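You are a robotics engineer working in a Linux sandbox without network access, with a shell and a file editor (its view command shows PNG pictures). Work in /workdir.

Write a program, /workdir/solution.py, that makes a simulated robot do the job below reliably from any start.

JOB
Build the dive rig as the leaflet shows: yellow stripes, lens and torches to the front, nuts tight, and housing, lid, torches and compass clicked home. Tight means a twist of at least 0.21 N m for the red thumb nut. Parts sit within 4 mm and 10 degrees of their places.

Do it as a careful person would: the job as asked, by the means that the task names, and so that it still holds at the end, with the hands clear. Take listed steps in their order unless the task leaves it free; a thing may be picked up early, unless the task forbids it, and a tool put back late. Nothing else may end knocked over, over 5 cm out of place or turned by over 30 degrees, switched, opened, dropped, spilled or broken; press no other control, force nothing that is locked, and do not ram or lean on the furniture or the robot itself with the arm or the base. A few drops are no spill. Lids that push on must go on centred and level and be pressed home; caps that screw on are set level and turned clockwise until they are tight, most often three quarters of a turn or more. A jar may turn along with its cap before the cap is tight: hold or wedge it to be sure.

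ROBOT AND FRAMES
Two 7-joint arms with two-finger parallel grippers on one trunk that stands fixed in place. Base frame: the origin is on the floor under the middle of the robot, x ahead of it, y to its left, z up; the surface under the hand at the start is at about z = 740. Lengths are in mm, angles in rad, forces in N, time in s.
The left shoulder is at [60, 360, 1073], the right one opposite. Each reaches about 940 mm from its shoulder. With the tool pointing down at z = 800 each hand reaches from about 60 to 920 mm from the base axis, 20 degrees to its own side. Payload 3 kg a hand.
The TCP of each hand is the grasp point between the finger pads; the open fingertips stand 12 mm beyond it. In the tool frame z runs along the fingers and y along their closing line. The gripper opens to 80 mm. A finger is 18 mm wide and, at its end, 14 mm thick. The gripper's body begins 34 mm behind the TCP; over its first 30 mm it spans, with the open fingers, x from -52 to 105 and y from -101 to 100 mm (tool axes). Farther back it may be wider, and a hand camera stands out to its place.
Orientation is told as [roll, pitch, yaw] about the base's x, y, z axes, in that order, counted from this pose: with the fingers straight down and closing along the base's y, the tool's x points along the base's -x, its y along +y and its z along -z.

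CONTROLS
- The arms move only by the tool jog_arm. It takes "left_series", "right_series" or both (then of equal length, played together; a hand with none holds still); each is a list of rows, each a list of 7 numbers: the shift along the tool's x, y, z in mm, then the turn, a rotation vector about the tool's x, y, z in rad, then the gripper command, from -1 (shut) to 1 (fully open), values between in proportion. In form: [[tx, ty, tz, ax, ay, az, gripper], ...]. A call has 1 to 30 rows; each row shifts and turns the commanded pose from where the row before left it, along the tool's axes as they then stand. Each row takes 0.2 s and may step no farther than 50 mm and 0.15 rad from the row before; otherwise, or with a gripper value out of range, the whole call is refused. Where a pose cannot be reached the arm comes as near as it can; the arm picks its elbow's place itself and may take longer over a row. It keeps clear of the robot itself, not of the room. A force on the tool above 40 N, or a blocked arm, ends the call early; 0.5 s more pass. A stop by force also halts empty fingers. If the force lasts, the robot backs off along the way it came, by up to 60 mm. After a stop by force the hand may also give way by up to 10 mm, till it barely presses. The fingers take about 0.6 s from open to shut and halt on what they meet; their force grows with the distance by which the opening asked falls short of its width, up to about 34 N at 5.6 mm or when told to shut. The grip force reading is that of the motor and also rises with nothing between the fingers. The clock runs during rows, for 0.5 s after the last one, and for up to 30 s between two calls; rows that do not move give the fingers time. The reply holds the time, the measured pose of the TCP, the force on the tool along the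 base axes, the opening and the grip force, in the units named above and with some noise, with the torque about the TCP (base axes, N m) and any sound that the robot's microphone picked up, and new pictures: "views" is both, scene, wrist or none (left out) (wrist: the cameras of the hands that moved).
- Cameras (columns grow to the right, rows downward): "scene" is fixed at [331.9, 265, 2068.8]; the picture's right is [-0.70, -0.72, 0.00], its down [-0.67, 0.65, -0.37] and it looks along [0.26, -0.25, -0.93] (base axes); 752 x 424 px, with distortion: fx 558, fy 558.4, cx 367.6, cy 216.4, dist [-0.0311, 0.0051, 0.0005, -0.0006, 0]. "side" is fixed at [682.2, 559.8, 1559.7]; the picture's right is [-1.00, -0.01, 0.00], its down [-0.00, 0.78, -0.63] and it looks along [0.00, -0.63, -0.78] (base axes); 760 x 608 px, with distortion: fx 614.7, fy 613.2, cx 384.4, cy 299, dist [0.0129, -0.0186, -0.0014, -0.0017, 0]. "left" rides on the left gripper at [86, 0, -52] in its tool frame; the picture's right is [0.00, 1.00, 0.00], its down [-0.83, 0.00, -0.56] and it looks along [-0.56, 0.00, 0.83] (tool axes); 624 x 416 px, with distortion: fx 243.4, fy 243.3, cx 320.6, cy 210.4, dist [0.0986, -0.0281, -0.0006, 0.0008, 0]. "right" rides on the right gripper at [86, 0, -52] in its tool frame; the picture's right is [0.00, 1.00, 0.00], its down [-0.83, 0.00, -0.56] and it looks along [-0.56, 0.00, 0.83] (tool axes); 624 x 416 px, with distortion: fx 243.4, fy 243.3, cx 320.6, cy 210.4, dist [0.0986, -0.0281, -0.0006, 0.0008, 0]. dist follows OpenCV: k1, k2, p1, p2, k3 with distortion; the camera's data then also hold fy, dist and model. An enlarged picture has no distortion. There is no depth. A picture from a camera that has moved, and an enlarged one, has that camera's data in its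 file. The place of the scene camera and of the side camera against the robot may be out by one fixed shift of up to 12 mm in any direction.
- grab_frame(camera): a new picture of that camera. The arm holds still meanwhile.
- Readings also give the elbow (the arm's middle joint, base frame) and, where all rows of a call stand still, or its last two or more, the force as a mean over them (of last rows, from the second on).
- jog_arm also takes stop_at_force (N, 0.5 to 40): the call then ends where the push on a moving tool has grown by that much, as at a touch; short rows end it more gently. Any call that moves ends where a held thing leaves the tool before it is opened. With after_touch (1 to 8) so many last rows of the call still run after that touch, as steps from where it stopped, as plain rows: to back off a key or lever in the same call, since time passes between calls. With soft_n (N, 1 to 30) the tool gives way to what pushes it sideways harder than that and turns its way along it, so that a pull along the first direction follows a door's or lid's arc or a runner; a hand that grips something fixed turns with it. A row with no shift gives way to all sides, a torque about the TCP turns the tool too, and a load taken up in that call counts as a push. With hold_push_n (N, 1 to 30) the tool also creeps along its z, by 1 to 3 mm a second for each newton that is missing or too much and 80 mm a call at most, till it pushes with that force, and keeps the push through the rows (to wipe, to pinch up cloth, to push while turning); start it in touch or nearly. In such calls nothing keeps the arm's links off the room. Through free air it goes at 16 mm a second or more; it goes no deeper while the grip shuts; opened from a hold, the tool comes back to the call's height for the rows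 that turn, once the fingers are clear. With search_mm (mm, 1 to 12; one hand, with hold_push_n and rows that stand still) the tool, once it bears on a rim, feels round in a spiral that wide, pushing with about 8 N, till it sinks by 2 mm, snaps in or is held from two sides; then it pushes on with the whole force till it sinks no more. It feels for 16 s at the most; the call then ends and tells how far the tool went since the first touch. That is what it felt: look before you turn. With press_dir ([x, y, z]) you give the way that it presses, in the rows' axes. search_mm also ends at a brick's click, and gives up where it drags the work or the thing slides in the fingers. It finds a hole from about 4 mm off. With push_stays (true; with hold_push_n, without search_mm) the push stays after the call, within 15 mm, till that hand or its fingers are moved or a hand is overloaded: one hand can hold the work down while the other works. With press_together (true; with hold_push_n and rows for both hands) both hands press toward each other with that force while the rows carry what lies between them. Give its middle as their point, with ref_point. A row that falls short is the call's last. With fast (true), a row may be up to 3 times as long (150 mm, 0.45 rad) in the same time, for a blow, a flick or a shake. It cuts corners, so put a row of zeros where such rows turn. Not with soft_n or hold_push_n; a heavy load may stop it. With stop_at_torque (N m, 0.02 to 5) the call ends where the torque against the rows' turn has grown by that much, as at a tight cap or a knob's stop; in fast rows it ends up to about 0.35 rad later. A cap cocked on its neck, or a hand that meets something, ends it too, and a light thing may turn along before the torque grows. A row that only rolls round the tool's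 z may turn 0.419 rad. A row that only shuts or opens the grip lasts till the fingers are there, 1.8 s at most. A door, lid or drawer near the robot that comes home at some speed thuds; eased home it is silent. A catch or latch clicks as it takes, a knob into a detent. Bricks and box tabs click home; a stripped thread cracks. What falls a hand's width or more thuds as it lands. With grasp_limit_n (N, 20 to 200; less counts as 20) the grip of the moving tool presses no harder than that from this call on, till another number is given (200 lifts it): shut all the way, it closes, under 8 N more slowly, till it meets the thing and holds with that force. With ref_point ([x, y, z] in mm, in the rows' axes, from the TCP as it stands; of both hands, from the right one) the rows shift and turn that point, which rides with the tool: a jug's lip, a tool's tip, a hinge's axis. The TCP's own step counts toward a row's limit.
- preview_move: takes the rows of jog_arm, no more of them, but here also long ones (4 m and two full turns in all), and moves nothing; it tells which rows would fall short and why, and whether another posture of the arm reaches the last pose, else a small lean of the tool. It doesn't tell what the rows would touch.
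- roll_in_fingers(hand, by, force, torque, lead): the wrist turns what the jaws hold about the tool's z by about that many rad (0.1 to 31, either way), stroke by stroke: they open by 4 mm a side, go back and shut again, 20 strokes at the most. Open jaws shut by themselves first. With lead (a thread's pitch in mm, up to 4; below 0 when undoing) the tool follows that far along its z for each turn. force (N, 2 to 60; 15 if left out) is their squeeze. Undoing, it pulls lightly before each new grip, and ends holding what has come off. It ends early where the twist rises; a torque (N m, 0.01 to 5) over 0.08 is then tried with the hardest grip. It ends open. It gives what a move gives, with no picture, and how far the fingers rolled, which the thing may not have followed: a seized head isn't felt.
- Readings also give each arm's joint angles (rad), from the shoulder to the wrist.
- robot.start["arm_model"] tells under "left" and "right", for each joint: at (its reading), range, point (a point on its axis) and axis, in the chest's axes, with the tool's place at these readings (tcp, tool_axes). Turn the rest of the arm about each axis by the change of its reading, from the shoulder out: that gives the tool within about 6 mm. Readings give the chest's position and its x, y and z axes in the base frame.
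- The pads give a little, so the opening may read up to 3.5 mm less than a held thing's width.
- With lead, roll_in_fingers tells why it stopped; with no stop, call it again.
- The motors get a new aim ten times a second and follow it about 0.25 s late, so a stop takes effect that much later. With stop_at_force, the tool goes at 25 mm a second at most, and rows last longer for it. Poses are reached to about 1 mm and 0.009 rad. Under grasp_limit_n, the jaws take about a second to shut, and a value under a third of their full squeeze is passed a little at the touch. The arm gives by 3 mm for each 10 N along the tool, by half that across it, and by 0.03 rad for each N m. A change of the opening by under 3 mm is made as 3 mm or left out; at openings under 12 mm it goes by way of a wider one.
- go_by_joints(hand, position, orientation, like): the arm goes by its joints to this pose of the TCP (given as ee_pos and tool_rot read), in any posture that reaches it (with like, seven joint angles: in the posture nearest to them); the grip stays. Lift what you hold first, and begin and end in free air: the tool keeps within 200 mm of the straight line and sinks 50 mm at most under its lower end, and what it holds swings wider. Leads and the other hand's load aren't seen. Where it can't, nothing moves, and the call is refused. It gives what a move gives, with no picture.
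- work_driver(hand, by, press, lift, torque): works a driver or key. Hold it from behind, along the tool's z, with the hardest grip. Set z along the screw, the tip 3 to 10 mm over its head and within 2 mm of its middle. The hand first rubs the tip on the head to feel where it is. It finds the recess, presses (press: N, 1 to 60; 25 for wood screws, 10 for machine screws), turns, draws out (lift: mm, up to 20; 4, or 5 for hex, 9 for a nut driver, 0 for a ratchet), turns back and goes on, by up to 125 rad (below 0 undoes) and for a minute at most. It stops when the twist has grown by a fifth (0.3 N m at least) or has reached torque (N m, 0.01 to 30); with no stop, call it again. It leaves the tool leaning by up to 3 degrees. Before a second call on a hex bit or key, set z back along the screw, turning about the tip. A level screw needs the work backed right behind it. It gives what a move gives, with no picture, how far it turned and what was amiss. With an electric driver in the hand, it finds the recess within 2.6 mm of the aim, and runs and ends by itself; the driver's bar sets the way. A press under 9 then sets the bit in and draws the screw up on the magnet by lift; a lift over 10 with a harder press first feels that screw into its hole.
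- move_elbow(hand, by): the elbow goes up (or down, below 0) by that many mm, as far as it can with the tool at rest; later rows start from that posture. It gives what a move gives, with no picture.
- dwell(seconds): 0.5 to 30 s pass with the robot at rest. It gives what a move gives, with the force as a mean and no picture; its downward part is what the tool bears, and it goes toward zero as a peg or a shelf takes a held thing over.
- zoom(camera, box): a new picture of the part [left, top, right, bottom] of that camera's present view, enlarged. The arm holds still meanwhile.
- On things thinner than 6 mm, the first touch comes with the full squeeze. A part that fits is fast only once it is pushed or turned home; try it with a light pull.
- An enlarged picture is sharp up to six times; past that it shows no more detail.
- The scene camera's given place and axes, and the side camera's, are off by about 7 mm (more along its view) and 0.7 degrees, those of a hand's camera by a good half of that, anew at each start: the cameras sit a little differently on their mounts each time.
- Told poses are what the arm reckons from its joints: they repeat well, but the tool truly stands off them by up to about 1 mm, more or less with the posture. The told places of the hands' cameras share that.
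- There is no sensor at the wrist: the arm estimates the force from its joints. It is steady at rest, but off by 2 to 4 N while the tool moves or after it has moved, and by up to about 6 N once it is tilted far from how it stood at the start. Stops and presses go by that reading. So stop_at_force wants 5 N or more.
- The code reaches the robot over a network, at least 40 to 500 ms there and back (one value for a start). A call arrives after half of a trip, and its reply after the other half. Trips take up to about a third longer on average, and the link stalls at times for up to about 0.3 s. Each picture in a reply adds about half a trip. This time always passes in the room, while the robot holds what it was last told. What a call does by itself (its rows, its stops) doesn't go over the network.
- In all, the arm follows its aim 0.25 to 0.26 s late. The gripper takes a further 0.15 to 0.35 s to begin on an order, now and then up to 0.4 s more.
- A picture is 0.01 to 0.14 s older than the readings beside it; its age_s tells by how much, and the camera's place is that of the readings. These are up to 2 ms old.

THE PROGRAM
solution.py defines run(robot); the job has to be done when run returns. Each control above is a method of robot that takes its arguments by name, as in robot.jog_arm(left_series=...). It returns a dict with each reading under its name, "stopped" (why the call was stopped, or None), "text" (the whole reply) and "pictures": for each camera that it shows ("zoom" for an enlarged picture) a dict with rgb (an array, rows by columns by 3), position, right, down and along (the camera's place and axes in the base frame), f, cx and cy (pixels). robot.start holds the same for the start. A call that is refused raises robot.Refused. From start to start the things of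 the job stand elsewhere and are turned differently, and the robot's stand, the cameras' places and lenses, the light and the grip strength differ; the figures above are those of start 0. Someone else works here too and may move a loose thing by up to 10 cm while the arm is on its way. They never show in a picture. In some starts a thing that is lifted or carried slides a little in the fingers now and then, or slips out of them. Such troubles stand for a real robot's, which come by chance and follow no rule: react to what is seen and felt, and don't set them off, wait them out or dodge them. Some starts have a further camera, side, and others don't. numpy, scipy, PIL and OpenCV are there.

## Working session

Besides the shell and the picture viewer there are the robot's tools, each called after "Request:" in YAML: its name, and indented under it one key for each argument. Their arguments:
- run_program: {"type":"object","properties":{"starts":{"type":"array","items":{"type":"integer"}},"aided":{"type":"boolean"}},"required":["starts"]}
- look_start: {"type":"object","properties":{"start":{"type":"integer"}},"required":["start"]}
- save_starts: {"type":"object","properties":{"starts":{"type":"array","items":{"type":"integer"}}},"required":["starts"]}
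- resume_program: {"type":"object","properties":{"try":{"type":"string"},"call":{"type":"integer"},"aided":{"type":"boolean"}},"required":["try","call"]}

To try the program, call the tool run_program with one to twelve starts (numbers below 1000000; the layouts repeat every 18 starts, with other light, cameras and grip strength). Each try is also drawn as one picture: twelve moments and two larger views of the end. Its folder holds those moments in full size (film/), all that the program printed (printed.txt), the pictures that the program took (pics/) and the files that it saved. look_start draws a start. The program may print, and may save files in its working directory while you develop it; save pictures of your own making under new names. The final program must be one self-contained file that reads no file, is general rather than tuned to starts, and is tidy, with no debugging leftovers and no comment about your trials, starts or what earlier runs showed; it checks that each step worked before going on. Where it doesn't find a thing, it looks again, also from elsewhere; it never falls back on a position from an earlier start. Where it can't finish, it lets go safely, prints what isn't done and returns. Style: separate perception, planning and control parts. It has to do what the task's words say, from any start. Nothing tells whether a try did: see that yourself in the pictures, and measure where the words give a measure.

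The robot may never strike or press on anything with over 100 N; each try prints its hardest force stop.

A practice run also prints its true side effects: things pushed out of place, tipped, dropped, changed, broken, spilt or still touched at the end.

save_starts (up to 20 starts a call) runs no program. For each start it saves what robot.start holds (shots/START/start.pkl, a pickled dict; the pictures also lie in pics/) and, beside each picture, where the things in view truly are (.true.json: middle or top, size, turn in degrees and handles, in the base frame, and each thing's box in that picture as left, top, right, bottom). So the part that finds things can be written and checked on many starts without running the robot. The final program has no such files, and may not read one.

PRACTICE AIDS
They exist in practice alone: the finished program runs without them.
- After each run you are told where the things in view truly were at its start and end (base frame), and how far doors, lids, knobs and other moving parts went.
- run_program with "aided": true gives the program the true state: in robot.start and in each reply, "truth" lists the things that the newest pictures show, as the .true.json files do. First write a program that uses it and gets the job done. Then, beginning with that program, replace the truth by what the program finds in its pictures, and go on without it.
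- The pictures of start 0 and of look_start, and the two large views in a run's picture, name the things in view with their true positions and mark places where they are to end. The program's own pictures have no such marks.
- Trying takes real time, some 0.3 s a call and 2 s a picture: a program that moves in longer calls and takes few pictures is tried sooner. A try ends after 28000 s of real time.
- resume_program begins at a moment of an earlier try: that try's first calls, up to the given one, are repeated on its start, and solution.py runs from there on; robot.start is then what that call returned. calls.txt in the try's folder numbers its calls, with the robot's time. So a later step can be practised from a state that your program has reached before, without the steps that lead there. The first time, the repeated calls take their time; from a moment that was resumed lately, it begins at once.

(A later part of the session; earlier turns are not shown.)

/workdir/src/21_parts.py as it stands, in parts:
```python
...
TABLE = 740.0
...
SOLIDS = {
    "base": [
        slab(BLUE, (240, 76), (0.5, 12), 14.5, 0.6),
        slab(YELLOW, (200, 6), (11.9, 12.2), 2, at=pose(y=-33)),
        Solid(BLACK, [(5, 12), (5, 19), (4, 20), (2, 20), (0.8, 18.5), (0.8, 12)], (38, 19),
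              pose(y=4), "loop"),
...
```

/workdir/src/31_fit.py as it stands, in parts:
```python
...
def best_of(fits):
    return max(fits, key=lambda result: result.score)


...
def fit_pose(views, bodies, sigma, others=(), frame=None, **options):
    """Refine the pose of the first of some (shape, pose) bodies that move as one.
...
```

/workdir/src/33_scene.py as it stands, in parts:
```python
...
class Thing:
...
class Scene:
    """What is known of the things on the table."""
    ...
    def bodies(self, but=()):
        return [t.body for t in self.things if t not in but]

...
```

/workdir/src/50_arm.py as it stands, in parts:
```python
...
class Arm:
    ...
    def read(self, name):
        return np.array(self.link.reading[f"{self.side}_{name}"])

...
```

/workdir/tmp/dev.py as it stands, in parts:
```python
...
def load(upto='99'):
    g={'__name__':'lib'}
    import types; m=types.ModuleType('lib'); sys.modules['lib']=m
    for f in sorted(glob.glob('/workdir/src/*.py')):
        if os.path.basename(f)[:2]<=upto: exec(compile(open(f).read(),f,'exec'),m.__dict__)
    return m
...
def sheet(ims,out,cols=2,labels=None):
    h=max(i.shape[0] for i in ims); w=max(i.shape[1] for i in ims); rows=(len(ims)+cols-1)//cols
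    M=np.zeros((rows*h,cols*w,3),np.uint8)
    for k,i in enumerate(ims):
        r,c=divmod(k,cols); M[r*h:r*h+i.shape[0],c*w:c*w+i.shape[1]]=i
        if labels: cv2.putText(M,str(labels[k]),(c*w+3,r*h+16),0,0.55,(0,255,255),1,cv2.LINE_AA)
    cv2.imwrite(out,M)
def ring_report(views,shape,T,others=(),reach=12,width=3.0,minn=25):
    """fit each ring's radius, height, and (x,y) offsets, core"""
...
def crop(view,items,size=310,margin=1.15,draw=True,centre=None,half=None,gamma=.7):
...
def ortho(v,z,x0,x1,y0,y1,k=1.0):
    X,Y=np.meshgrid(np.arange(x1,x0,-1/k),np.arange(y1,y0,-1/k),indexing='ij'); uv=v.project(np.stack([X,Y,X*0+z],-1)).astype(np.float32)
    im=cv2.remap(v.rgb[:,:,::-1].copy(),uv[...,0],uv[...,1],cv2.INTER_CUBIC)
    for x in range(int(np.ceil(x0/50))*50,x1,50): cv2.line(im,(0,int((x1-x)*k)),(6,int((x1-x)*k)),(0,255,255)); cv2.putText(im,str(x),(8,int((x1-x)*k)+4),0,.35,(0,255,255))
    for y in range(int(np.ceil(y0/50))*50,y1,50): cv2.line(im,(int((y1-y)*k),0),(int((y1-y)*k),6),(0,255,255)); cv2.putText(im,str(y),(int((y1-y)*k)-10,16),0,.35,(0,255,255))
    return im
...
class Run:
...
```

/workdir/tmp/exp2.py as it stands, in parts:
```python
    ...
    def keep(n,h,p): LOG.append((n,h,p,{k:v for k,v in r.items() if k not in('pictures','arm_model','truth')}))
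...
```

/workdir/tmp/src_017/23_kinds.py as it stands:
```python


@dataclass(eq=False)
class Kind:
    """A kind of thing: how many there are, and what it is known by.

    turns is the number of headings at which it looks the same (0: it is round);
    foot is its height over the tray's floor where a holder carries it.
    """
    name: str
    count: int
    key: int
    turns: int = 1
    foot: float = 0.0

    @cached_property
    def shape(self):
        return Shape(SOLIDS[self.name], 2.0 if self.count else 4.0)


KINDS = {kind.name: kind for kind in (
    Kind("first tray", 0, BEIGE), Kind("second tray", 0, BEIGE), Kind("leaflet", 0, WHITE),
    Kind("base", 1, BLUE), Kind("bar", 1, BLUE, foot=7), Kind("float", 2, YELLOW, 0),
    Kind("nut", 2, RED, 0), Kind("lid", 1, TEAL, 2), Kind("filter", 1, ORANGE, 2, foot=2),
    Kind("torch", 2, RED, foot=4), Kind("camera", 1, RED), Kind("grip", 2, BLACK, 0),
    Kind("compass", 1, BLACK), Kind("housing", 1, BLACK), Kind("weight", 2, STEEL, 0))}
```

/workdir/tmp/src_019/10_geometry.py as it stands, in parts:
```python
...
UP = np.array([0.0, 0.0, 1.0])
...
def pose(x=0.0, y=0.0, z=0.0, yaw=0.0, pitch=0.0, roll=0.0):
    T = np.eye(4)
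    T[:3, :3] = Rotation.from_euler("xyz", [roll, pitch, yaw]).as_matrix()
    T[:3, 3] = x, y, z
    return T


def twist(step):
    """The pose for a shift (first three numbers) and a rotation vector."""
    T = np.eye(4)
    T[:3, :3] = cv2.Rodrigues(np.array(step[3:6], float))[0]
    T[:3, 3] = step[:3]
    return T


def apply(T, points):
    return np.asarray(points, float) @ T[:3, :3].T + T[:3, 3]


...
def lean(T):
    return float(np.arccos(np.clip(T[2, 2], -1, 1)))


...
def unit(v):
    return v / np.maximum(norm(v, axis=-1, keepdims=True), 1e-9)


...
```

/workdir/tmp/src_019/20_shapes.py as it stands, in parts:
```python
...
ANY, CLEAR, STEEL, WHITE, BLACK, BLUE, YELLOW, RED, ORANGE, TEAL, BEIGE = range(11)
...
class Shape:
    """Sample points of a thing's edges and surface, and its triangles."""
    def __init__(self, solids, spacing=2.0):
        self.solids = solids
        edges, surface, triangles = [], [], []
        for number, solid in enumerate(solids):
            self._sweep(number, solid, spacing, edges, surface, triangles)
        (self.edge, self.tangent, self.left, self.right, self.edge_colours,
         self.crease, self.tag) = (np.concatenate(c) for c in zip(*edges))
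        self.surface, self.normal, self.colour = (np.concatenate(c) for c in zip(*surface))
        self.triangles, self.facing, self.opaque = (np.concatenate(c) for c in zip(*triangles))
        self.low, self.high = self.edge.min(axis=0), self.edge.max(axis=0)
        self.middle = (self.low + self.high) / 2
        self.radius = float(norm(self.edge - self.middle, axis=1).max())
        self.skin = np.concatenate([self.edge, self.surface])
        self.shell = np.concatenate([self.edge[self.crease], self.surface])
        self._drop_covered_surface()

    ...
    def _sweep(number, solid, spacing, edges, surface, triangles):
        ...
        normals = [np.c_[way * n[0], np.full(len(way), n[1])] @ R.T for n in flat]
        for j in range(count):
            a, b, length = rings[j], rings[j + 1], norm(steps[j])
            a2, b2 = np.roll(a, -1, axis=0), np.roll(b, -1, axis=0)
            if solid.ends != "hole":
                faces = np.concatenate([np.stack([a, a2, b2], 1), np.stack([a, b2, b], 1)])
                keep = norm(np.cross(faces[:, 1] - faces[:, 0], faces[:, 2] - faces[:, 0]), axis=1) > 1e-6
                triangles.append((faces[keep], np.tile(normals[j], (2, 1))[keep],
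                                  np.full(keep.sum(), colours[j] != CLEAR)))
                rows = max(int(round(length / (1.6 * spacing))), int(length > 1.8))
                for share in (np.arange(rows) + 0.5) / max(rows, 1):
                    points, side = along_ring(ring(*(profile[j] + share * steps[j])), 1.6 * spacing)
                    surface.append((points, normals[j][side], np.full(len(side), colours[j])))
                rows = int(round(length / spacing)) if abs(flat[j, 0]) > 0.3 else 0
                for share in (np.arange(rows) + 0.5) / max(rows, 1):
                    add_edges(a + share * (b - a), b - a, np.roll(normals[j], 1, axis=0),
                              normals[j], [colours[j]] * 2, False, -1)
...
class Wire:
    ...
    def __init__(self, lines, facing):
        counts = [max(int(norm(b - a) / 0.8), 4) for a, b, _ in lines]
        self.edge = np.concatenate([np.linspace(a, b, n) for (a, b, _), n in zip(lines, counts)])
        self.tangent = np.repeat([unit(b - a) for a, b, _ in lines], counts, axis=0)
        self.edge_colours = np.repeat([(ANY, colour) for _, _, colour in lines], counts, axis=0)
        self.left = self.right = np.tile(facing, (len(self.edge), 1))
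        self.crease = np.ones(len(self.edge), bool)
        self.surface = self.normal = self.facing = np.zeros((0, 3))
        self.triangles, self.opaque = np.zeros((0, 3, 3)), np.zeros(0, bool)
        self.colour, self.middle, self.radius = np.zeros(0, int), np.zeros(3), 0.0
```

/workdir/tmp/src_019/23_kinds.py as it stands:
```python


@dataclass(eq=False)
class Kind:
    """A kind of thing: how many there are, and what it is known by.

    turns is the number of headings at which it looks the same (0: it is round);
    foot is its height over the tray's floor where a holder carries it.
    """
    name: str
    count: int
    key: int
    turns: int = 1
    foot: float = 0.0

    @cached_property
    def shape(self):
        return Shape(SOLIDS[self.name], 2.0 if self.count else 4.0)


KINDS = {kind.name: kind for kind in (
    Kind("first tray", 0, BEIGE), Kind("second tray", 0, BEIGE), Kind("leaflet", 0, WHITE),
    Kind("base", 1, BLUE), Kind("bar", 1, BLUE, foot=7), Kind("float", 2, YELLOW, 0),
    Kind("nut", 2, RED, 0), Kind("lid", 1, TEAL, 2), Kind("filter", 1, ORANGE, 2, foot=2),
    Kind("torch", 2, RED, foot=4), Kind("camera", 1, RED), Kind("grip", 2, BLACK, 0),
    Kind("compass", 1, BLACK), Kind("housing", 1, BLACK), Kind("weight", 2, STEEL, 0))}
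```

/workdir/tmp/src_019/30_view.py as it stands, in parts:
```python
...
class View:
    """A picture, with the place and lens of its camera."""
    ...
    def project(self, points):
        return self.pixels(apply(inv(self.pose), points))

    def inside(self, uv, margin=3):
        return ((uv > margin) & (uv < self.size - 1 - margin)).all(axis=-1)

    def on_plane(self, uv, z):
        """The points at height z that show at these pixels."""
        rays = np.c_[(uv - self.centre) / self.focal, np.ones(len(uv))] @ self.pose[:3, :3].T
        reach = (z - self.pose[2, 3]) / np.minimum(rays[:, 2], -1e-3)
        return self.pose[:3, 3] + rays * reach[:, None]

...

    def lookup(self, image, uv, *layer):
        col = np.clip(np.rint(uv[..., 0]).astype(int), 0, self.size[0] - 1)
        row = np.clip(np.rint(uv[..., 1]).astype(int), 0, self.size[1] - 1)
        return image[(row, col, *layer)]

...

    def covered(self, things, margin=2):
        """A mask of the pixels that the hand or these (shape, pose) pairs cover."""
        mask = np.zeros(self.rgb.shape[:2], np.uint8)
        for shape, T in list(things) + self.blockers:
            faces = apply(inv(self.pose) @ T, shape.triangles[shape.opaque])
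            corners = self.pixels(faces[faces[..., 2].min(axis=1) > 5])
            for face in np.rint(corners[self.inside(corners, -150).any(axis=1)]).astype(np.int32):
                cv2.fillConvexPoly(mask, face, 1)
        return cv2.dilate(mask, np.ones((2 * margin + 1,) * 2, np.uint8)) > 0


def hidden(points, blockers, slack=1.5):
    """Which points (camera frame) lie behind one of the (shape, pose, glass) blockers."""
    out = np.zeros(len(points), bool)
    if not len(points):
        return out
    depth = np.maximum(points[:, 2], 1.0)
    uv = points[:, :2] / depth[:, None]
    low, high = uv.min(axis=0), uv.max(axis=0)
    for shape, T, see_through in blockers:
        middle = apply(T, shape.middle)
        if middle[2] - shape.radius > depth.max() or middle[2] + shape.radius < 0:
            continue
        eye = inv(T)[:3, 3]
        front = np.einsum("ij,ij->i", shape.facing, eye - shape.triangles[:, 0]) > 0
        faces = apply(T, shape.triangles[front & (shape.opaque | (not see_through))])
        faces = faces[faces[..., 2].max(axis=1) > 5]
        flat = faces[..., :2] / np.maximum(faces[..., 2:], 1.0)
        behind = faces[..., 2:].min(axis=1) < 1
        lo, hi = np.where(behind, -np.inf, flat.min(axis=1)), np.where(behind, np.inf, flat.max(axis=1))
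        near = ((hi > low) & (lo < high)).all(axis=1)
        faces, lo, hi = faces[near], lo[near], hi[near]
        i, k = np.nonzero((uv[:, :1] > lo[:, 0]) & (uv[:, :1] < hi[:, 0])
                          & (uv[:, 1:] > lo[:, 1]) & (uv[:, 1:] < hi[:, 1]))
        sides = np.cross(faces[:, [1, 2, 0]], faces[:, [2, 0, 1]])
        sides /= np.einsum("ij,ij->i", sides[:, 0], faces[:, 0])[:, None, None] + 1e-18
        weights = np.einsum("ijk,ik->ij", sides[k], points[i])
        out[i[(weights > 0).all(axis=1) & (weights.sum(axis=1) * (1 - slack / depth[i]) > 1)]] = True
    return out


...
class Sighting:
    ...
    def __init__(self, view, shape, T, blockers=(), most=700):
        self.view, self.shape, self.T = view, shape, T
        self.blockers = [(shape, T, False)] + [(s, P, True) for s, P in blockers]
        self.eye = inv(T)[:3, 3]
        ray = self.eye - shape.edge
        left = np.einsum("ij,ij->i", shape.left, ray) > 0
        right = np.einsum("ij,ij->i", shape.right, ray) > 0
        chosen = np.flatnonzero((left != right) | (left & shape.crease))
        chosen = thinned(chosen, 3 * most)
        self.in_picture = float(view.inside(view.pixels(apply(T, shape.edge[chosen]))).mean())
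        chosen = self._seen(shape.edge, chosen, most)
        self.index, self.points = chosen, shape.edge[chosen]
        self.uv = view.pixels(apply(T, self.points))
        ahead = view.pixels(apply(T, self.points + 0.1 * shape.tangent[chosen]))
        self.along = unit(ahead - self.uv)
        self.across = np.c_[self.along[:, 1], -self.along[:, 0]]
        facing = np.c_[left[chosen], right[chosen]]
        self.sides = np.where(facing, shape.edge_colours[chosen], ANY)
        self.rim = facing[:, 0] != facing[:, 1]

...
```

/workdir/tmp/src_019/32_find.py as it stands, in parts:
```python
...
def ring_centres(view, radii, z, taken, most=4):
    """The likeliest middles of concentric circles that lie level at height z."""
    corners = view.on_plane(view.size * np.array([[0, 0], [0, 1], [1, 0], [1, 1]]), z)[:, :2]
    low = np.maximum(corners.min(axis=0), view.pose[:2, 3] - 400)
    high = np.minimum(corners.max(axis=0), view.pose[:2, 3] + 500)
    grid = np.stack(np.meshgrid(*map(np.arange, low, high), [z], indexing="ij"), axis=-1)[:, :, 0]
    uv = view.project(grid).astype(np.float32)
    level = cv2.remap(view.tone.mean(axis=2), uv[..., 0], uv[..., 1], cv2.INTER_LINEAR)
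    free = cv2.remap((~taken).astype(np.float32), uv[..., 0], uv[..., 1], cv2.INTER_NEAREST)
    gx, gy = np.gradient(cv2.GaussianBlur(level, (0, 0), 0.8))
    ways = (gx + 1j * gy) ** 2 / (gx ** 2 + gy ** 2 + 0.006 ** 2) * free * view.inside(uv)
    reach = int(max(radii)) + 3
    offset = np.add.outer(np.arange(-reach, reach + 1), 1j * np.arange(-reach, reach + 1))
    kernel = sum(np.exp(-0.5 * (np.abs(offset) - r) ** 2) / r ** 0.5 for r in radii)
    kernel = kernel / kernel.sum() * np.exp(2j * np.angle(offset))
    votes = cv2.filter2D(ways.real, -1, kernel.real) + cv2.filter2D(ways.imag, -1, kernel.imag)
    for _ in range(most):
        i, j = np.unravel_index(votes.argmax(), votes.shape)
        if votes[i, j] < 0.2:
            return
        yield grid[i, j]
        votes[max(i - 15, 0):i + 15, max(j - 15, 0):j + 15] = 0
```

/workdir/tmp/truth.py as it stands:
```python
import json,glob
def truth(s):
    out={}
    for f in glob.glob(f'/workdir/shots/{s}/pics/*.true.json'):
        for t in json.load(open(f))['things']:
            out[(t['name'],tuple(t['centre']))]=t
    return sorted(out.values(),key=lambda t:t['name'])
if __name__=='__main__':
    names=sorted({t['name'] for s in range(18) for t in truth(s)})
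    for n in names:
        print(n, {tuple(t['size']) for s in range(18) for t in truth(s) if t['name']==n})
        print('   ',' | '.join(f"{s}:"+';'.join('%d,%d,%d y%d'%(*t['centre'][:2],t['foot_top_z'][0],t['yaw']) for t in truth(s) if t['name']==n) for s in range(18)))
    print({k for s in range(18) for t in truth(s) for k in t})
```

View /workdir/tmp/m1.png

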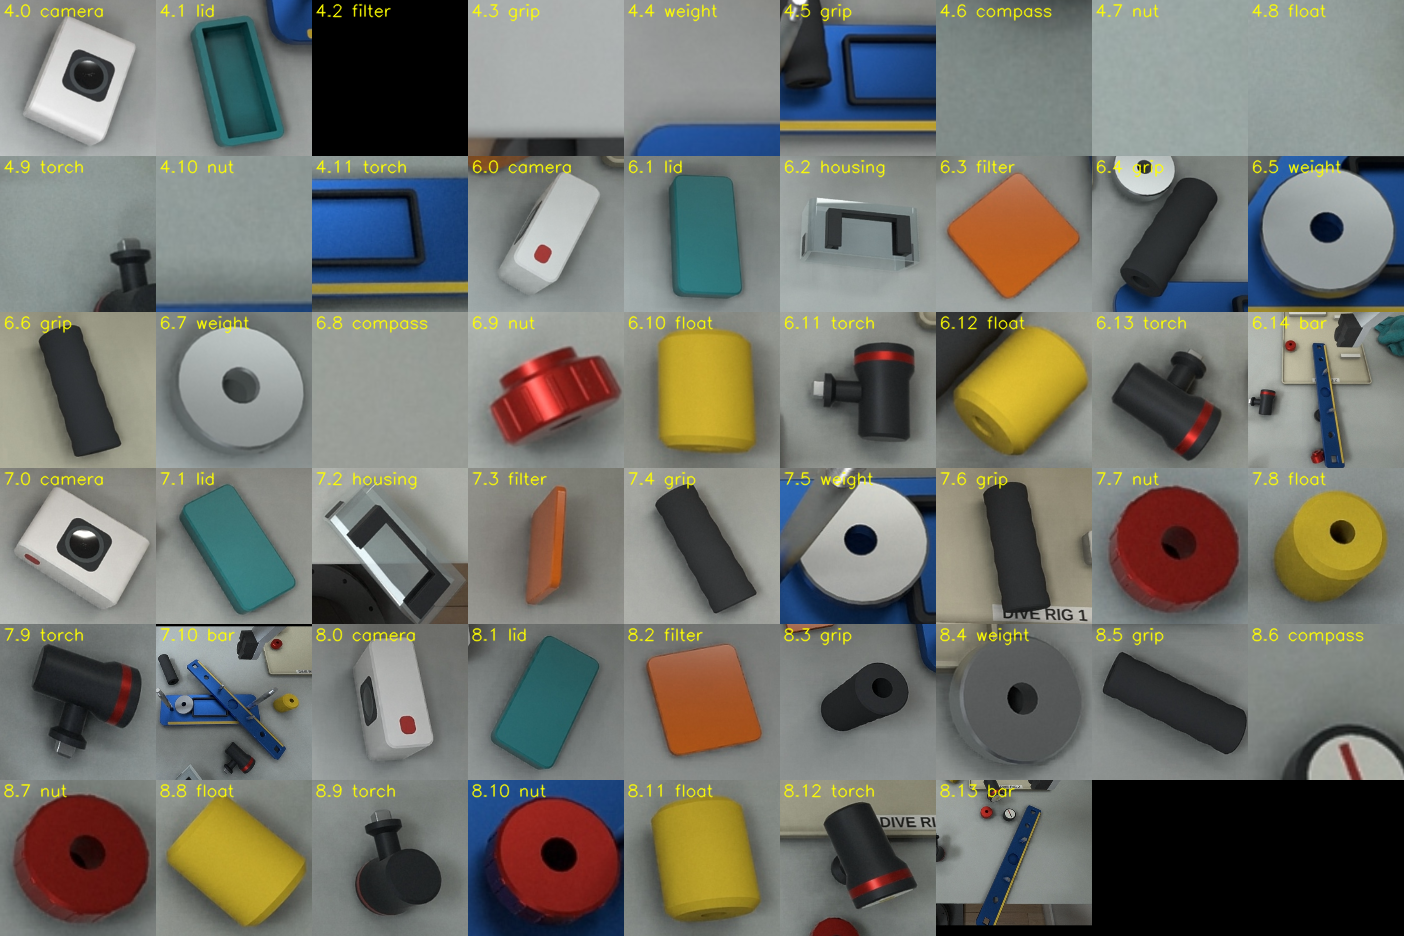

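```bash
cd /workdir; cp -r src tmp/src_020; python - <<'E'
import re
def sub(f,a,b,n=1):
    s=open(f).read(); assert s.count(a)>=1,(f,a); open(f,'w').write(s.replace(a,b) if n==0 else s.replace(a,b,n))
f='src/20_shapes.py'
sub(f,"self.triangles, self.facing, self.opaque = (np.concatenate(c) for c in zip(*triangles))","self.triangles, self.facing, self.paint = (np.concatenate(c) for c in zip(*triangles))")
sub(f,"np.full(keep.sum(), colours[j] != CLEAR)))","np.full(keep.sum(), colours[j])))")
sub(f,"self.triangles, self.opaque = np.zeros((0, 3, 3)), np.zeros(0, bool)","self.triangles, self.paint = np.zeros((0, 3, 3)), np.zeros(0, int)")
f='src/30_view.py'
sub(f,'''    def covered(self, things, margin=2):
        """A mask of the pixels that the hand or these (shape, pose) pairs cover."""
        mask = np.zeros(self.rgb.shape[:2], np.uint8)
        for shape, T in list(things) + self.blockers:
            faces = apply(inv(self.pose) @ T, shape.triangles[shape.opaque])
''','''    def covered(self, things, colour=ANY, margin=2):
        """A mask of the pixels that the hand, or these (shape, pose) pairs with this colour, cover."""
        mask = np.zeros(self.rgb.shape[:2], np.uint8)
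        for shape, T in list(things) + self.blockers:
            chosen = shape.paint != CLEAR if colour == ANY else np.isin(shape.paint, (ANY, colour))
            faces = apply(inv(self.pose) @ T, shape.triangles[chosen])
''')
sub(f,"(shape.opaque | (not see_through))","((shape.paint != CLEAR) | (not see_through))")
sub(f,'''    def lookup(self, image, uv, *layer):''','''    @cached_property
    def edginess(self):
        """For each pixel, how near it is to an edge (0 to 1)."""
        slope = norm(np.gradient(self.tone, axis=(0, 1)), axis=(0, 3))
        crest = slope - cv2.GaussianBlur(slope, (0, 0), 2.5)
        far = cv2.distanceTransform((crest < 0.004).astype(np.uint8), cv2.DIST_L2, 3)
        return 1 / (1 + (far / (self.focal[0] / 200)) ** 2)

    def lookup(self, image, uv, *layer):''')
sub(f,'''        self.in_picture = float(''','''        self.in_picture = float(''')
f='src/23_kinds.py'
sub(f,'''    foot is its height over the tray's floor where a holder carries it.
''','''    foot is its height over the tray's floor where a holder carries it; a thing
    that flips looks the same upside down.
''')
sub(f,'''    foot: float = 0.0
''','''    foot: float = 0.0
    flips: bool = False
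''')
sub(f,'''        return Shape(SOLIDS[self.name], 2.0 if self.count else 4.0)
''','''        return Shape(SOLIDS[self.name], 2.0 if self.count else 4.0)

    @cached_property
    def headings(self):
        """The turns about its upright axis that leave it the same."""
        count = self.turns or 24
        return np.array([pose(yaw=2 * pi * k / count) for k in range(count)])

    @cached_property
    def symmetries(self):
        """All the turns that leave it the same."""
        flip = pose(z=self.shape.high[2], pitch=pi)
        return np.concatenate([self.headings, flip @ self.headings]) if self.flips else self.headings
''')
s=open(f).read(); s=s[:s.index('KINDS = {')]+'''KINDS = {kind.name: kind for kind in (
    Kind("first tray", 0, BEIGE), Kind("second tray", 0, BEIGE), Kind("leaflet", 0, WHITE),
    Kind("base", 1, BLUE), Kind("bar", 1, BLUE, foot=7), Kind("float", 2, YELLOW, 0, flips=True),
    Kind("nut", 2, RED, 0), Kind("lid", 1, TEAL, 2), Kind("filter", 1, ORANGE, 2, foot=2, flips=True),
    Kind("torch", 2, RED, foot=4), Kind("camera", 1, RED), Kind("grip", 2, BLACK, 0, flips=True),
    Kind("compass", 1, BLACK), Kind("housing", 1, BLACK), Kind("weight", 2, STEEL, 0, flips=True))}


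'''; open(f,'w').write(s)
open('src/32z_tumble.py','w').write('''class Tumbler:
    """Tries many poses of a thing, with any side up, against some pictures."""
    SIDES = Rotation.from_euler("xy", pi / 2 * np.array([[0, 0], [1, 0], [2, 0], [3, 0], [0, 1], [0, 3]]))

    def __init__(self, kind, views, others):
        shape, self.kind, self.views = kind.shape, kind, views
        self.rng = np.random.default_rng(0)
        colours, counts = np.unique(shape.colour, return_counts=True)
        chosen = np.concatenate([self.some(shape.colour == c, 20 + 160 * n // counts.sum())
                                 for c, n in zip(colours, counts)])
        self.points, self.normals = shape.surface[chosen] - shape.middle, shape.normal[chosen]
        self.colour = shape.colour[chosen]
        self.groups = (self.colour[:, None] == colours).astype(float)
        self.say = np.where(np.isin(colours, (CLEAR, STEEL)), 0.3, 1) * counts ** 0.3
        creases = self.some(shape.crease, 140)
        self.edge, self.sides = shape.edge[creases] - shape.middle, (shape.left[creases], shape.right[creases])
        self.maps = [self.unexplained(view, colours, others) for view in views]

    def some(self, mask, most):
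        return self.rng.permutation(np.flatnonzero(mask))[:most]

    @staticmethod
    def unexplained(view, colours, others):
        """The picture's colours, made neutral where known things show the same or may hide them."""
        out, known = view.colours.copy(), view.covered(others, margin=0)
        for colour in colours:
            layer = out[..., colour]
            layer[known] = np.maximum(layer[known], 0.3)
            layer[view.covered(others, colour)] = 0.4
        return out

    def scores(self, turns, middles):
        """How well colours and edges agree with each of these poses."""
        R, match, shown, edges = turns.as_matrix(), 0.0, 1e-9, 0.0
        for view, colours in zip(self.views, self.maps):
            C = inv(view.pose)
            toward = unit(np.einsum("nij,ni->nj", R, view.pose[:3, 3] - middles))

            def pixels(points):
                return view.pixels(points @ (C[:3, :3] @ R).swapaxes(1, 2) + apply(C, middles)[:, None])

            uv, seen = pixels(self.points), np.maximum(toward @ self.normals.T, 0)
            found = np.where(view.inside(uv, 0), view.lookup(colours, uv, self.colour), 0.3)
            match, shown = match + (seen * found) @ self.groups, shown + seen @ self.groups
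            seen = np.maximum(*(toward @ side.T for side in self.sides)) > 0
            edges = edges + (seen * view.lookup(view.edginess, pixels(self.edge))).sum(axis=1) / seen.sum(axis=1)
        say = self.say * np.minimum(shown / self.groups.sum(axis=0) / len(self.views) * 6, 1)
        return (match / shown * say).sum(axis=1) / say.sum(axis=1) * (0.5 + 0.5 * edges / len(self.views))

    def throws(self, pixel, colour, top, count):
        """Random ways to lie, lower than top, that show a colour round a pixel of the first picture."""
        rng, view = self.rng, self.views[0]
        side, yaw = rng.integers(6, size=count), rng.uniform(0, 2 * pi, count)
        wobble = rng.normal(0, 0.25, (count, 3)) * rng.random((count, 1)) ** 2
        turns = Rotation.from_rotvec(yaw[:, None] * UP) * Rotation.from_rotvec(wobble) * self.SIDES[side]
        R = turns.as_matrix()
        height = TABLE - (R[:, 2] @ self.edge.T).min(axis=1) + (top - TABLE) * rng.random(count) ** 2
        toward = unit(view.pose[:3, 3] - view.on_plane(pixel[None], TABLE)[0]) @ R
        seen = (np.maximum(toward @ self.normals.T, 0) + 1e-3) * (self.colour == colour)
        patch = np.einsum("nij,nj->ni", R, seen @ self.points / seen.sum(axis=1, keepdims=True))
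        middles = view.on_plane(np.tile(pixel, (count, 1)), height + patch[:, 2]) - patch
        middles[:, :2] += rng.normal(0, self.kind.shape.radius / 4, (count, 2)) * rng.random((count, 1))
        return turns, middles, 2 * side + (yaw > pi)

    def best_poses(self, pixel, colour, top):
        """The best pose for each side that may be up and each half turn, as (score, pose), best first."""
        turns, middles, niche = self.throws(pixel, colour, top, 3000)
        scores, radius = self.scores(turns, middles), self.kind.shape.radius
        best = np.array([np.argsort(-scores * (niche == k))[:4] for k in range(12)])
        for step in np.geomspace(radius / 7, 0.4, 9):
            parents = np.tile(best, 16).ravel()
            noise = self.rng.normal(0, step, (12, 64, 6)) * self.rng.random((12, 64, 1))
            noise[:, :4] = 0
            noise = noise.reshape(-1, 6)
            turns = Rotation.from_rotvec(noise[:, 3:] * 1.5 / radius) * turns[parents]
            middles = middles[parents] + noise[:, :3]
            lowest = (turns.as_matrix()[:, 2] @ self.edge.T).min(axis=1)
            middles[:, 2] = np.clip(middles[:, 2] + lowest, TABLE, top) - lowest
            scores = self.scores(turns, middles)
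            best = np.argsort(-scores.reshape(12, 64), axis=1)[:, :4] + 64 * np.arange(12)[:, None]
        return [(scores[k], twist(np.r_[middles[k], turns[int(k)].as_rotvec()]) @ pose(*-self.kind.shape.middle))
                for k in sorted(best[:, 0], key=lambda k: -scores[k])]


''')
sub('src/32_find.py','''        votes[max(i - 15, 0):i + 15, max(j - 15, 0):j + 15] = 0
''','''        votes[max(i - 15, 0):i + 15, max(j - 15, 0):j + 15] = 0


''')
E
ls src; python - <<'E'
import glob; print(sorted(glob.glob('/workdir/src/3*.py')))
E
cat > tmp/t28.py <<'E'
from dev import *
import time
def items(starts=(6,7,8,4)):
    for s in starts:
        R=Run(f'019_start{s}'); D,fx=pickle.load(open(R.dir+'/drops.pkl','rb'))
        for i,d in enumerate(D):
            if s==4 and i>1: continue
            sc=Scene(); sc.fixtures=[Thing(KINDS[n],T) for n,T in fx]; sc.things=[Thing(KINDS[n],T,m) for n,T,m in d['known']]
            yield f'{s}.{i}',d,sc,R
if __name__=='__main__':
    ims=[];labs=[]
    for tag,d,sc,R in items():
        if d['name']=='compass' or (sys.argv[1:] and d['name'] not in sys.argv[1:]): continue
        kind=KINDS[d['name']]; wide=R.view(*d['wide']); vs=[R.view(*v) for v in d['views']]
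        t0=time.time(); colour=BLACK if kind.name in('torch','housing') else WHITE if kind.name=='camera' else kind.key
        tb=Tumbler(kind,vs,sc.bodies()); px=vs[0].project(d['spot'][None]+[3,-3,8])[0]
        P=tb.best_poses(px,colour,TABLE+30); t1=time.time()
        fits=[fit_pose(vs,[(kind.shape,T)],[1.5,1.5,1.5,.06,.06,.06 if kind.turns else 0],sc.bodies()) for s_,T in P[:6]]
        b=best_of(fits)
        print(tag,kind.name,'%.1f %.1f'%(t1-t0,time.time()-t1),' '.join('%.2f/%.2f(%d,%.1f)'%(p[0],f.score,f.count,lean(f.pose)) for p,f in zip(P,fits)),(apply(b.pose,kind.shape.middle)-d['spot']).round(0),'low %.1f'%(apply(b.pose,kind.shape.edge)[:,2].min()-TABLE))
        ims.append(crop(vs[0],[(kind.shape,b.pose)],156)); labs.append(tag)
    sheet(ims,'m1.png',9,labs)
E
cd tmp; python t28.py
```

```text
00_head.py
10_geometry.py
20_shapes.py
21_parts.py
22_hand.py
23_kinds.py
30_view.py
31_fit.py
32_find.py
32z_tumble.py
33_scene.py
40_reach.py
41_grasps.py
42_steps.py
50_arm.py
60_job.py
['/workdir/src/30_view.py', '/workdir/src/31_fit.py', '/workdir/src/32_find.py', '/workdir/src/32z_tumble.py', '/workdir/src/33_scene.py']
6.0 camera 1.2 0.7 0.80/0.79(1015,0.0) 0.76/0.77(948,3.1) 0.65/0.62(955,3.1) 0.64/0.25(822,1.7) 0.64/0.25(811,1.6) 0.62/0.26(801,1.7) [-0. -0. -0.] low -0.4
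6.1 lid 0.9 0.6 0.91/0.85(779,0.0) 0.89/0.85(779,0.0) 0.80/0.48(1361,3.1) 0.79/0.49(1361,3.1) 0.74/0.25(1042,1.9) 0.70/0.25(1044,1.9) [-0. -1. -0.] low -0.4
6.2 housing 0.9 0.8 0.87/0.78(1422,1.6) 0.62/0.27(1226,1.6) 0.61/0.17(1391,2.7) 0.61/0.13(1236,1.2) 0.60/0.22(859,1.4) 0.59/0.14(1387,2.8) [ 0. -0. -0.] low -0.1
6.3 filter 0.8 0.4 0.99/0.88(319,1.6) 0.99/0.88(320,1.6) 0.99/0.89(320,1.6) 0.99/0.88(319,1.6) 0.79/0.20(376,1.7) 0.79/0.35(339,1.5) [ 0.  0. -1.] low -1.5
6.4 grip 0.8 0.7 0.95/0.71(585,1.7) 0.95/0.69(587,1.4) 0.94/0.71(583,1.4) 0.94/0.69(587,1.7) 0.94/0.69(582,1.4) 0.93/0.70(584,1.7) [-0.  0. -0.] low 0.4
6.5 weight 0.9 0.5 0.93/0.68(624,2.9) 0.93/0.69(624,0.2) 0.93/0.68(627,2.9) 0.92/0.68(625,2.9) 0.92/0.69(623,0.2) 0.83/0.69(619,2.9) [1. 0. 0.] low 12.2
6.6 grip 0.8 0.7 0.95/0.78(584,1.6) 0.94/0.78(588,1.6) 0.94/0.77(588,1.6) 0.94/0.78(591,1.6) 0.93/0.78(586,1.6) 0.93/0.78(589,1.6) [ 0.  0. -0.] low 2.3
6.7 weight 0.8 0.5 0.97/0.79(612,0.0) 0.97/0.78(613,3.1) 0.97/0.79(612,3.1) 0.97/0.78(616,0.0) 0.83/0.38(623,2.6) 0.77/0.11(602,1.6) [ 0. -0.  0.] low -0.1
6.9 nut 0.8 0.4 0.94/0.66(437,1.6) 0.94/0.66(438,1.6) 0.94/0.66(436,1.6) 0.94/0.66(437,1.6) 0.85/0.27(420,1.5) 0.85/0.31(451,1.6) [-1. -0. -0.] low -0.3
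6.10 float 0.8 0.5 0.98/0.81(551,1.6) 0.98/0.81(548,1.6) 0.98/0.81(547,1.6) 0.98/0.81(548,1.6) 0.96/0.81(545,1.6) 0.96/0.81(546,1.6) [-1. -1.  1.] low -0.4
6.11 torch 0.9 0.7 0.85/0.66(1196,1.4) 0.79/0.41(1116,2.9) 0.71/0.34(1205,2.0) 0.69/0.14(1029,1.5) 0.68/0.13(1045,1.6) 0.62/0.11(964,0.8) [-1. -2.  0.] low 0.6
6.12 float 0.9 0.5 0.98/0.77(510,1.6) 0.97/0.76(505,1.6) 0.97/0.77(509,1.6) 0.97/0.76(512,1.6) 0.97/0.76(511,1.6) 0.97/0.76(505,1.6) [-0. -2.  1.] low 0.4
6.13 torch 0.9 0.7 0.89/0.65(1129,1.4) 0.72/0.12(1040,1.6) 0.68/0.12(1002,1.7) 0.60/0.12(1007,2.6) 0.55/0.07(1084,1.5) 0.54/0.07(1037,2.7) [-0. -1.  1.] low 0.5
6.14 bar 1.0 0.8 0.70/0.39(1874,0.1) 0.69/0.38(1881,0.1) 0.59/0.58(1152,3.0) 0.54/0.43(1175,3.1) 0.50/0.23(1838,1.8) 0.48/0.16(1849,1.7) [ -3.   1. -26.] low -13.4
7.0 camera 0.9 0.7 0.67/0.56(905,1.6) 0.67/0.75(867,1.6) 0.64/0.16(779,1.6) 0.63/0.08(882,1.7) 0.62/0.13(993,1.7) 0.61/0.08(1061,1.7) [-1. -1.  0.] low -0.2
7.1 lid 0.8 0.6 0.92/0.86(766,0.0) 0.89/0.87(765,0.0) 0.79/0.49(1347,3.1) 0.78/0.49(1348,3.1) 0.76/0.20(810,1.4) 0.76/0.28(808,1.1) [-1. -0. -0.] low -0.6
7.2 housing 1.0 0.9 0.88/0.74(1336,1.6) 0.71/0.22(871,1.7) 0.66/0.10(1627,0.2) 0.66/0.17(1237,2.9) 0.65/0.13(1148,1.5) 0.65/0.12(1552,1.5) [-1. -0. -2.] low -1.4
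7.3 filter 0.8 0.5 0.97/0.75(375,3.1) 0.97/0.75(375,0.0) 0.93/0.58(334,1.6) 0.92/0.60(375,1.6) 0.92/0.61(375,1.6) 0.92/0.74(376,3.1) [-0.  0. -1.] low -1.0
7.4 grip 0.8 0.7 0.97/0.84(547,1.6) 0.97/0.84(551,1.6) 0.97/0.84(552,1.6) 0.97/0.84(551,1.6) 0.96/0.84(551,1.6) 0.96/0.84(543,1.6) [-1. -1.  0.] low -0.8
7.5 weight 0.8 0.5 0.88/0.65(569,2.9) 0.88/0.65(574,0.2) 0.87/0.64(576,2.9) 0.86/0.64(575,0.2) 0.81/0.27(546,2.2) 0.80/0.31(560,2.8) [ 0. -1.  1.] low 12.1
7.6 grip 0.8 0.6 0.95/0.79(589,1.6) 0.95/0.79(590,1.6) 0.94/0.80(588,1.6) 0.94/0.79(588,1.6) 0.94/0.79(587,1.6) 0.92/0.79(592,1.6) [-0. -0. -0.] low 2.8
7.7 nut 0.7 0.5 0.96/0.74(415,0.0) 0.96/0.74(421,0.0) 0.95/0.55(427,3.1) 0.94/0.55(421,3.1) 0.89/0.16(453,1.4) 0.89/0.32(397,0.9) [-1.  0.  0.] low 0.1
7.8 float 0.7 0.5 0.98/0.86(546,0.0) 0.97/0.87(542,0.0) 0.97/0.87(546,3.1) 0.96/0.86(546,3.1) 0.77/0.12(509,1.5) 0.76/0.14(511,1.6) [-1.  0.  0.] low 0.3
7.9 torch 1.1 0.7 0.89/0.67(1143,1.4) 0.82/0.39(1117,3.1) 0.80/0.28(1194,1.7) 0.78/0.43(1219,2.0) 0.77/0.15(870,1.6) 0.74/0.11(1033,1.7) [-0.  0. -1.] low -0.8
7.10 bar 0.9 1.1 0.61/0.58(1047,3.0) 0.51/0.33(1780,0.1) 0.48/0.37(1251,3.0) 0.47/0.23(1812,1.6) 0.44/0.28(1115,1.5) 0.44/0.30(1983,0.1) [  5.   9. -25.] low -9.9
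8.0 camera 1.1 0.6 0.80/0.86(929,0.0) 0.79/0.86(929,0.0) 0.73/0.79(863,3.1) 0.70/0.79(863,3.1) 0.62/0.07(815,1.6) 0.59/0.16(774,1.6) [ 1.  0. -0.] low -0.6
8.1 lid 0.8 0.6 0.91/0.88(765,0.0) 0.89/0.88(763,0.0) 0.81/0.26(979,1.8) 0.79/0.50(1345,3.1) 0.78/0.50(1347,3.1) 0.77/0.24(743,1.4) [ 1.  0. -1.] low -1.8
8.2 filter 0.9 0.4 0.99/0.79(352,1.6) 0.99/0.80(352,1.6) 0.99/0.80(350,1.6) 0.96/0.80(350,1.6) 0.77/0.09(375,0.2) 0.77/0.14(376,1.4) [ 1. -0. -1.] low -1.3
8.3 grip 0.9 0.6 0.93/0.84(636,3.1) 0.93/0.83(639,3.1) 0.93/0.83(636,0.0) 0.89/0.84(636,0.0) 0.66/0.13(631,0.3) 0.54/0.09(623,0.9) [ 1. -0. -1.] low -0.8
8.4 weight 0.8 0.6 0.97/0.83(622,2.9) 0.97/0.82(619,2.9) 0.97/0.84(620,0.3) 0.97/0.83(622,0.3) 0.87/0.13(605,1.5) 0.86/0.15(557,1.5) [ 1. -0.  1.] low 0.2
8.5 grip 0.9 0.6 0.92/0.77(588,1.6) 0.92/0.77(585,1.6) 0.91/0.76(587,1.6) 0.91/0.76(586,1.6) 0.90/0.77(585,1.6) 0.90/0.76(586,1.6) [ 0. -1. -1.] low -1.8
8.7 nut 0.8 0.5 0.94/0.66(422,0.0) 0.94/0.50(431,3.1) 0.94/0.51(431,3.1) 0.94/0.65(419,0.0) 0.91/0.18(437,1.4) 0.90/0.17(433,1.6) [-1. -0.  0.] low -0.1
8.8 float 0.8 0.7 0.98/0.80(509,1.6) 0.98/0.80(511,1.6) 0.98/0.79(512,1.6) 0.98/0.80(510,1.6) 0.98/0.80(508,1.6) 0.97/0.80(501,1.6) [-0. -0. -1.] low -1.5
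8.9 torch 1.1 0.7 0.79/0.68(1037,1.6) 0.70/0.41(1035,1.6) 0.49/0.04(1178,1.8) 0.48/0.05(1200,2.8) 0.48/0.05(1297,2.9) 0.48/0.05(1179,1.8) [-1. -1. -1.] low -0.5
8.10 nut 1.0 0.6 0.89/0.38(424,3.1) 0.89/0.51(419,0.0) 0.88/0.50(419,0.0) 0.87/0.16(446,2.0) 0.87/0.38(387,3.0) 0.86/0.32(396,0.8) [-1. -1.  0.] low 11.8
8.11 float 0.9 0.7 0.98/0.85(548,1.6) 0.98/0.85(546,1.6) 0.98/0.85(549,1.6) 0.97/0.85(545,1.6) 0.97/0.85(546,1.6) 0.97/0.84(549,1.6) [-1. -0. -0.] low -1.0
8.12 torch 1.0 0.6 0.85/0.53(1193,1.1) 0.84/0.64(1006,0.0) 0.80/0.46(1213,2.8) 0.69/0.08(951,1.6) 0.68/0.19(1254,1.5) 0.67/0.10(981,1.7) [-1.  0. -1.] low -0.6
8.13 bar 0.9 0.7 0.66/0.28(1931,0.0) 0.57/0.25(1410,1.3) 0.50/0.22(985,2.7) 0.50/0.12(1849,1.5) 0.48/0.19(941,1.9) 0.46/0.10(1932,1.6) [ 22. -12.   0.] low -0.8
4.0 camera 0.9 0.6 0.73/0.80(917,1.6) 0.66/0.61(915,1.6) 0.62/0.11(899,1.7) 0.60/0.15(1107,1.9) 0.59/0.23(1025,1.7) 0.59/0.12(915,3.0) [-1. -0.  0.] low -0.1
4.1 lid 0.8 0.6 0.94/0.60(777,0.0) 0.94/0.60(765,0.0) 0.92/0.63(1361,3.1) 0.86/0.63(1359,3.1) 0.83/0.33(897,1.5) 0.82/0.28(993,1.7) [-1.  0.  1.] low 0.8
```

View /workdir/tmp/m1.png

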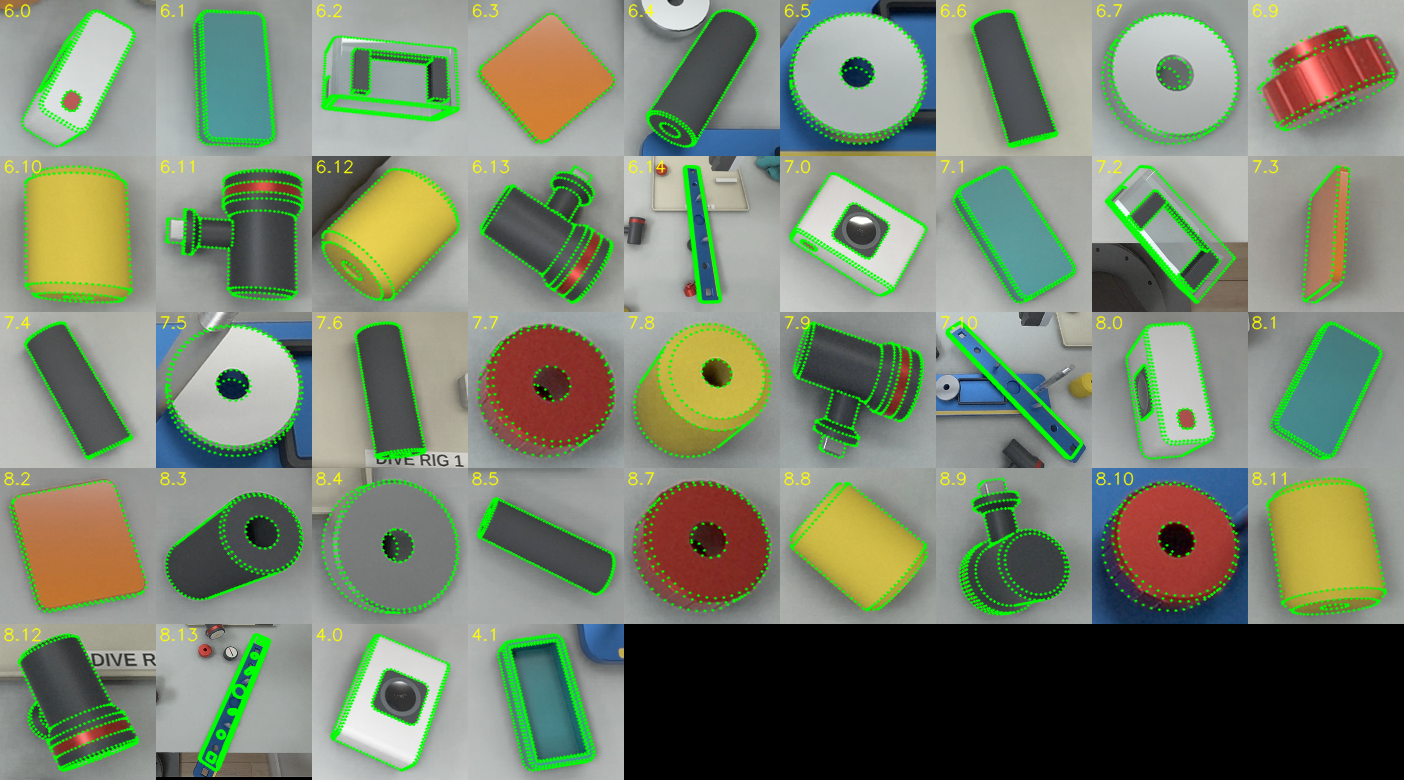

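```bash
cd /workdir; ls src; tail -3 src/32z_tumble.py | cut -c1-120
```

```text
00_head.py
10_geometry.py
20_shapes.py
21_parts.py
22_hand.py
23_kinds.py
30_view.py
31_fit.py
32_find.py
32z_tumble.py
33_scene.py
40_reach.py
41_grasps.py
42_steps.py
50_arm.py
60_job.py
                for k in sorted(best[:, 0], key=lambda k: -scores[k])]
```

```bash
cd /workdir/tmp; python - <<'E'
from dev import *
ims=[];labs=[]
for s in (0,1,5,12):
    st=pickle.load(open(f'/workdir/shots/{s}/start.pkl','rb')); p=st['pictures']['scene']
    T=np.eye(4); T[:3,:3]=np.array([p['right'],p['down'],p['along']]).T; T[:3,3]=p['position']
    ims.append(ortho(View(p,T),740,150,1250,-900,900,0.38)); labs.append(s)
sheet(ims,'m1.png',2,labs)
for tag,d,sc,R in __import__('t28').items((4,)):
    if tag=='4.1':
        kind=KINDS['lid']; vs=[R.view(*v) for v in d['views']]
        P=Tumbler(kind,vs,[]).best_poses(vs[0].project(d['spot'][None])[0],TEAL,770)
        T=[T for s,T in P if lean(T)>3][0]; f=fit_pose(vs,[(kind.shape,T)],[1.5,1.5,1.5,.06,.06,.06]); ring_report(vs,kind.shape,f.pose,reach=22,width=8)
E
```

```text
  solid 0 ring -1 (0, 0)         -> half 32.68 13.52 z -0.00 off -0.08 -0.10  n=28 agree 1.01
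  solid 0 ring  0 (4.2, 0)       -> half 33.76 14.70 z 1.05 off 0.10 -0.11  n=318 agree 0.93
  solid 0 ring  1 (5.4, 1.2)     -> half 33.77 14.71 z 1.17 off 0.10 -0.12  n=327 agree 0.89
  solid 0 ring  2 (5.4, 14.8)    -> half 37.82 17.63 z 14.61 off 0.07 1.79  n=106 agree 0.90
  solid 1 ring  0 (1.4, 0)       -> half 35.09 15.32 z -5.89 off -0.07 1.82  n=294 agree 0.58
  solid 1 ring  1 (0.6, -0.8)    -> half 35.07 15.30 z -5.91 off -0.08 1.81  n=288 agree 0.60
```

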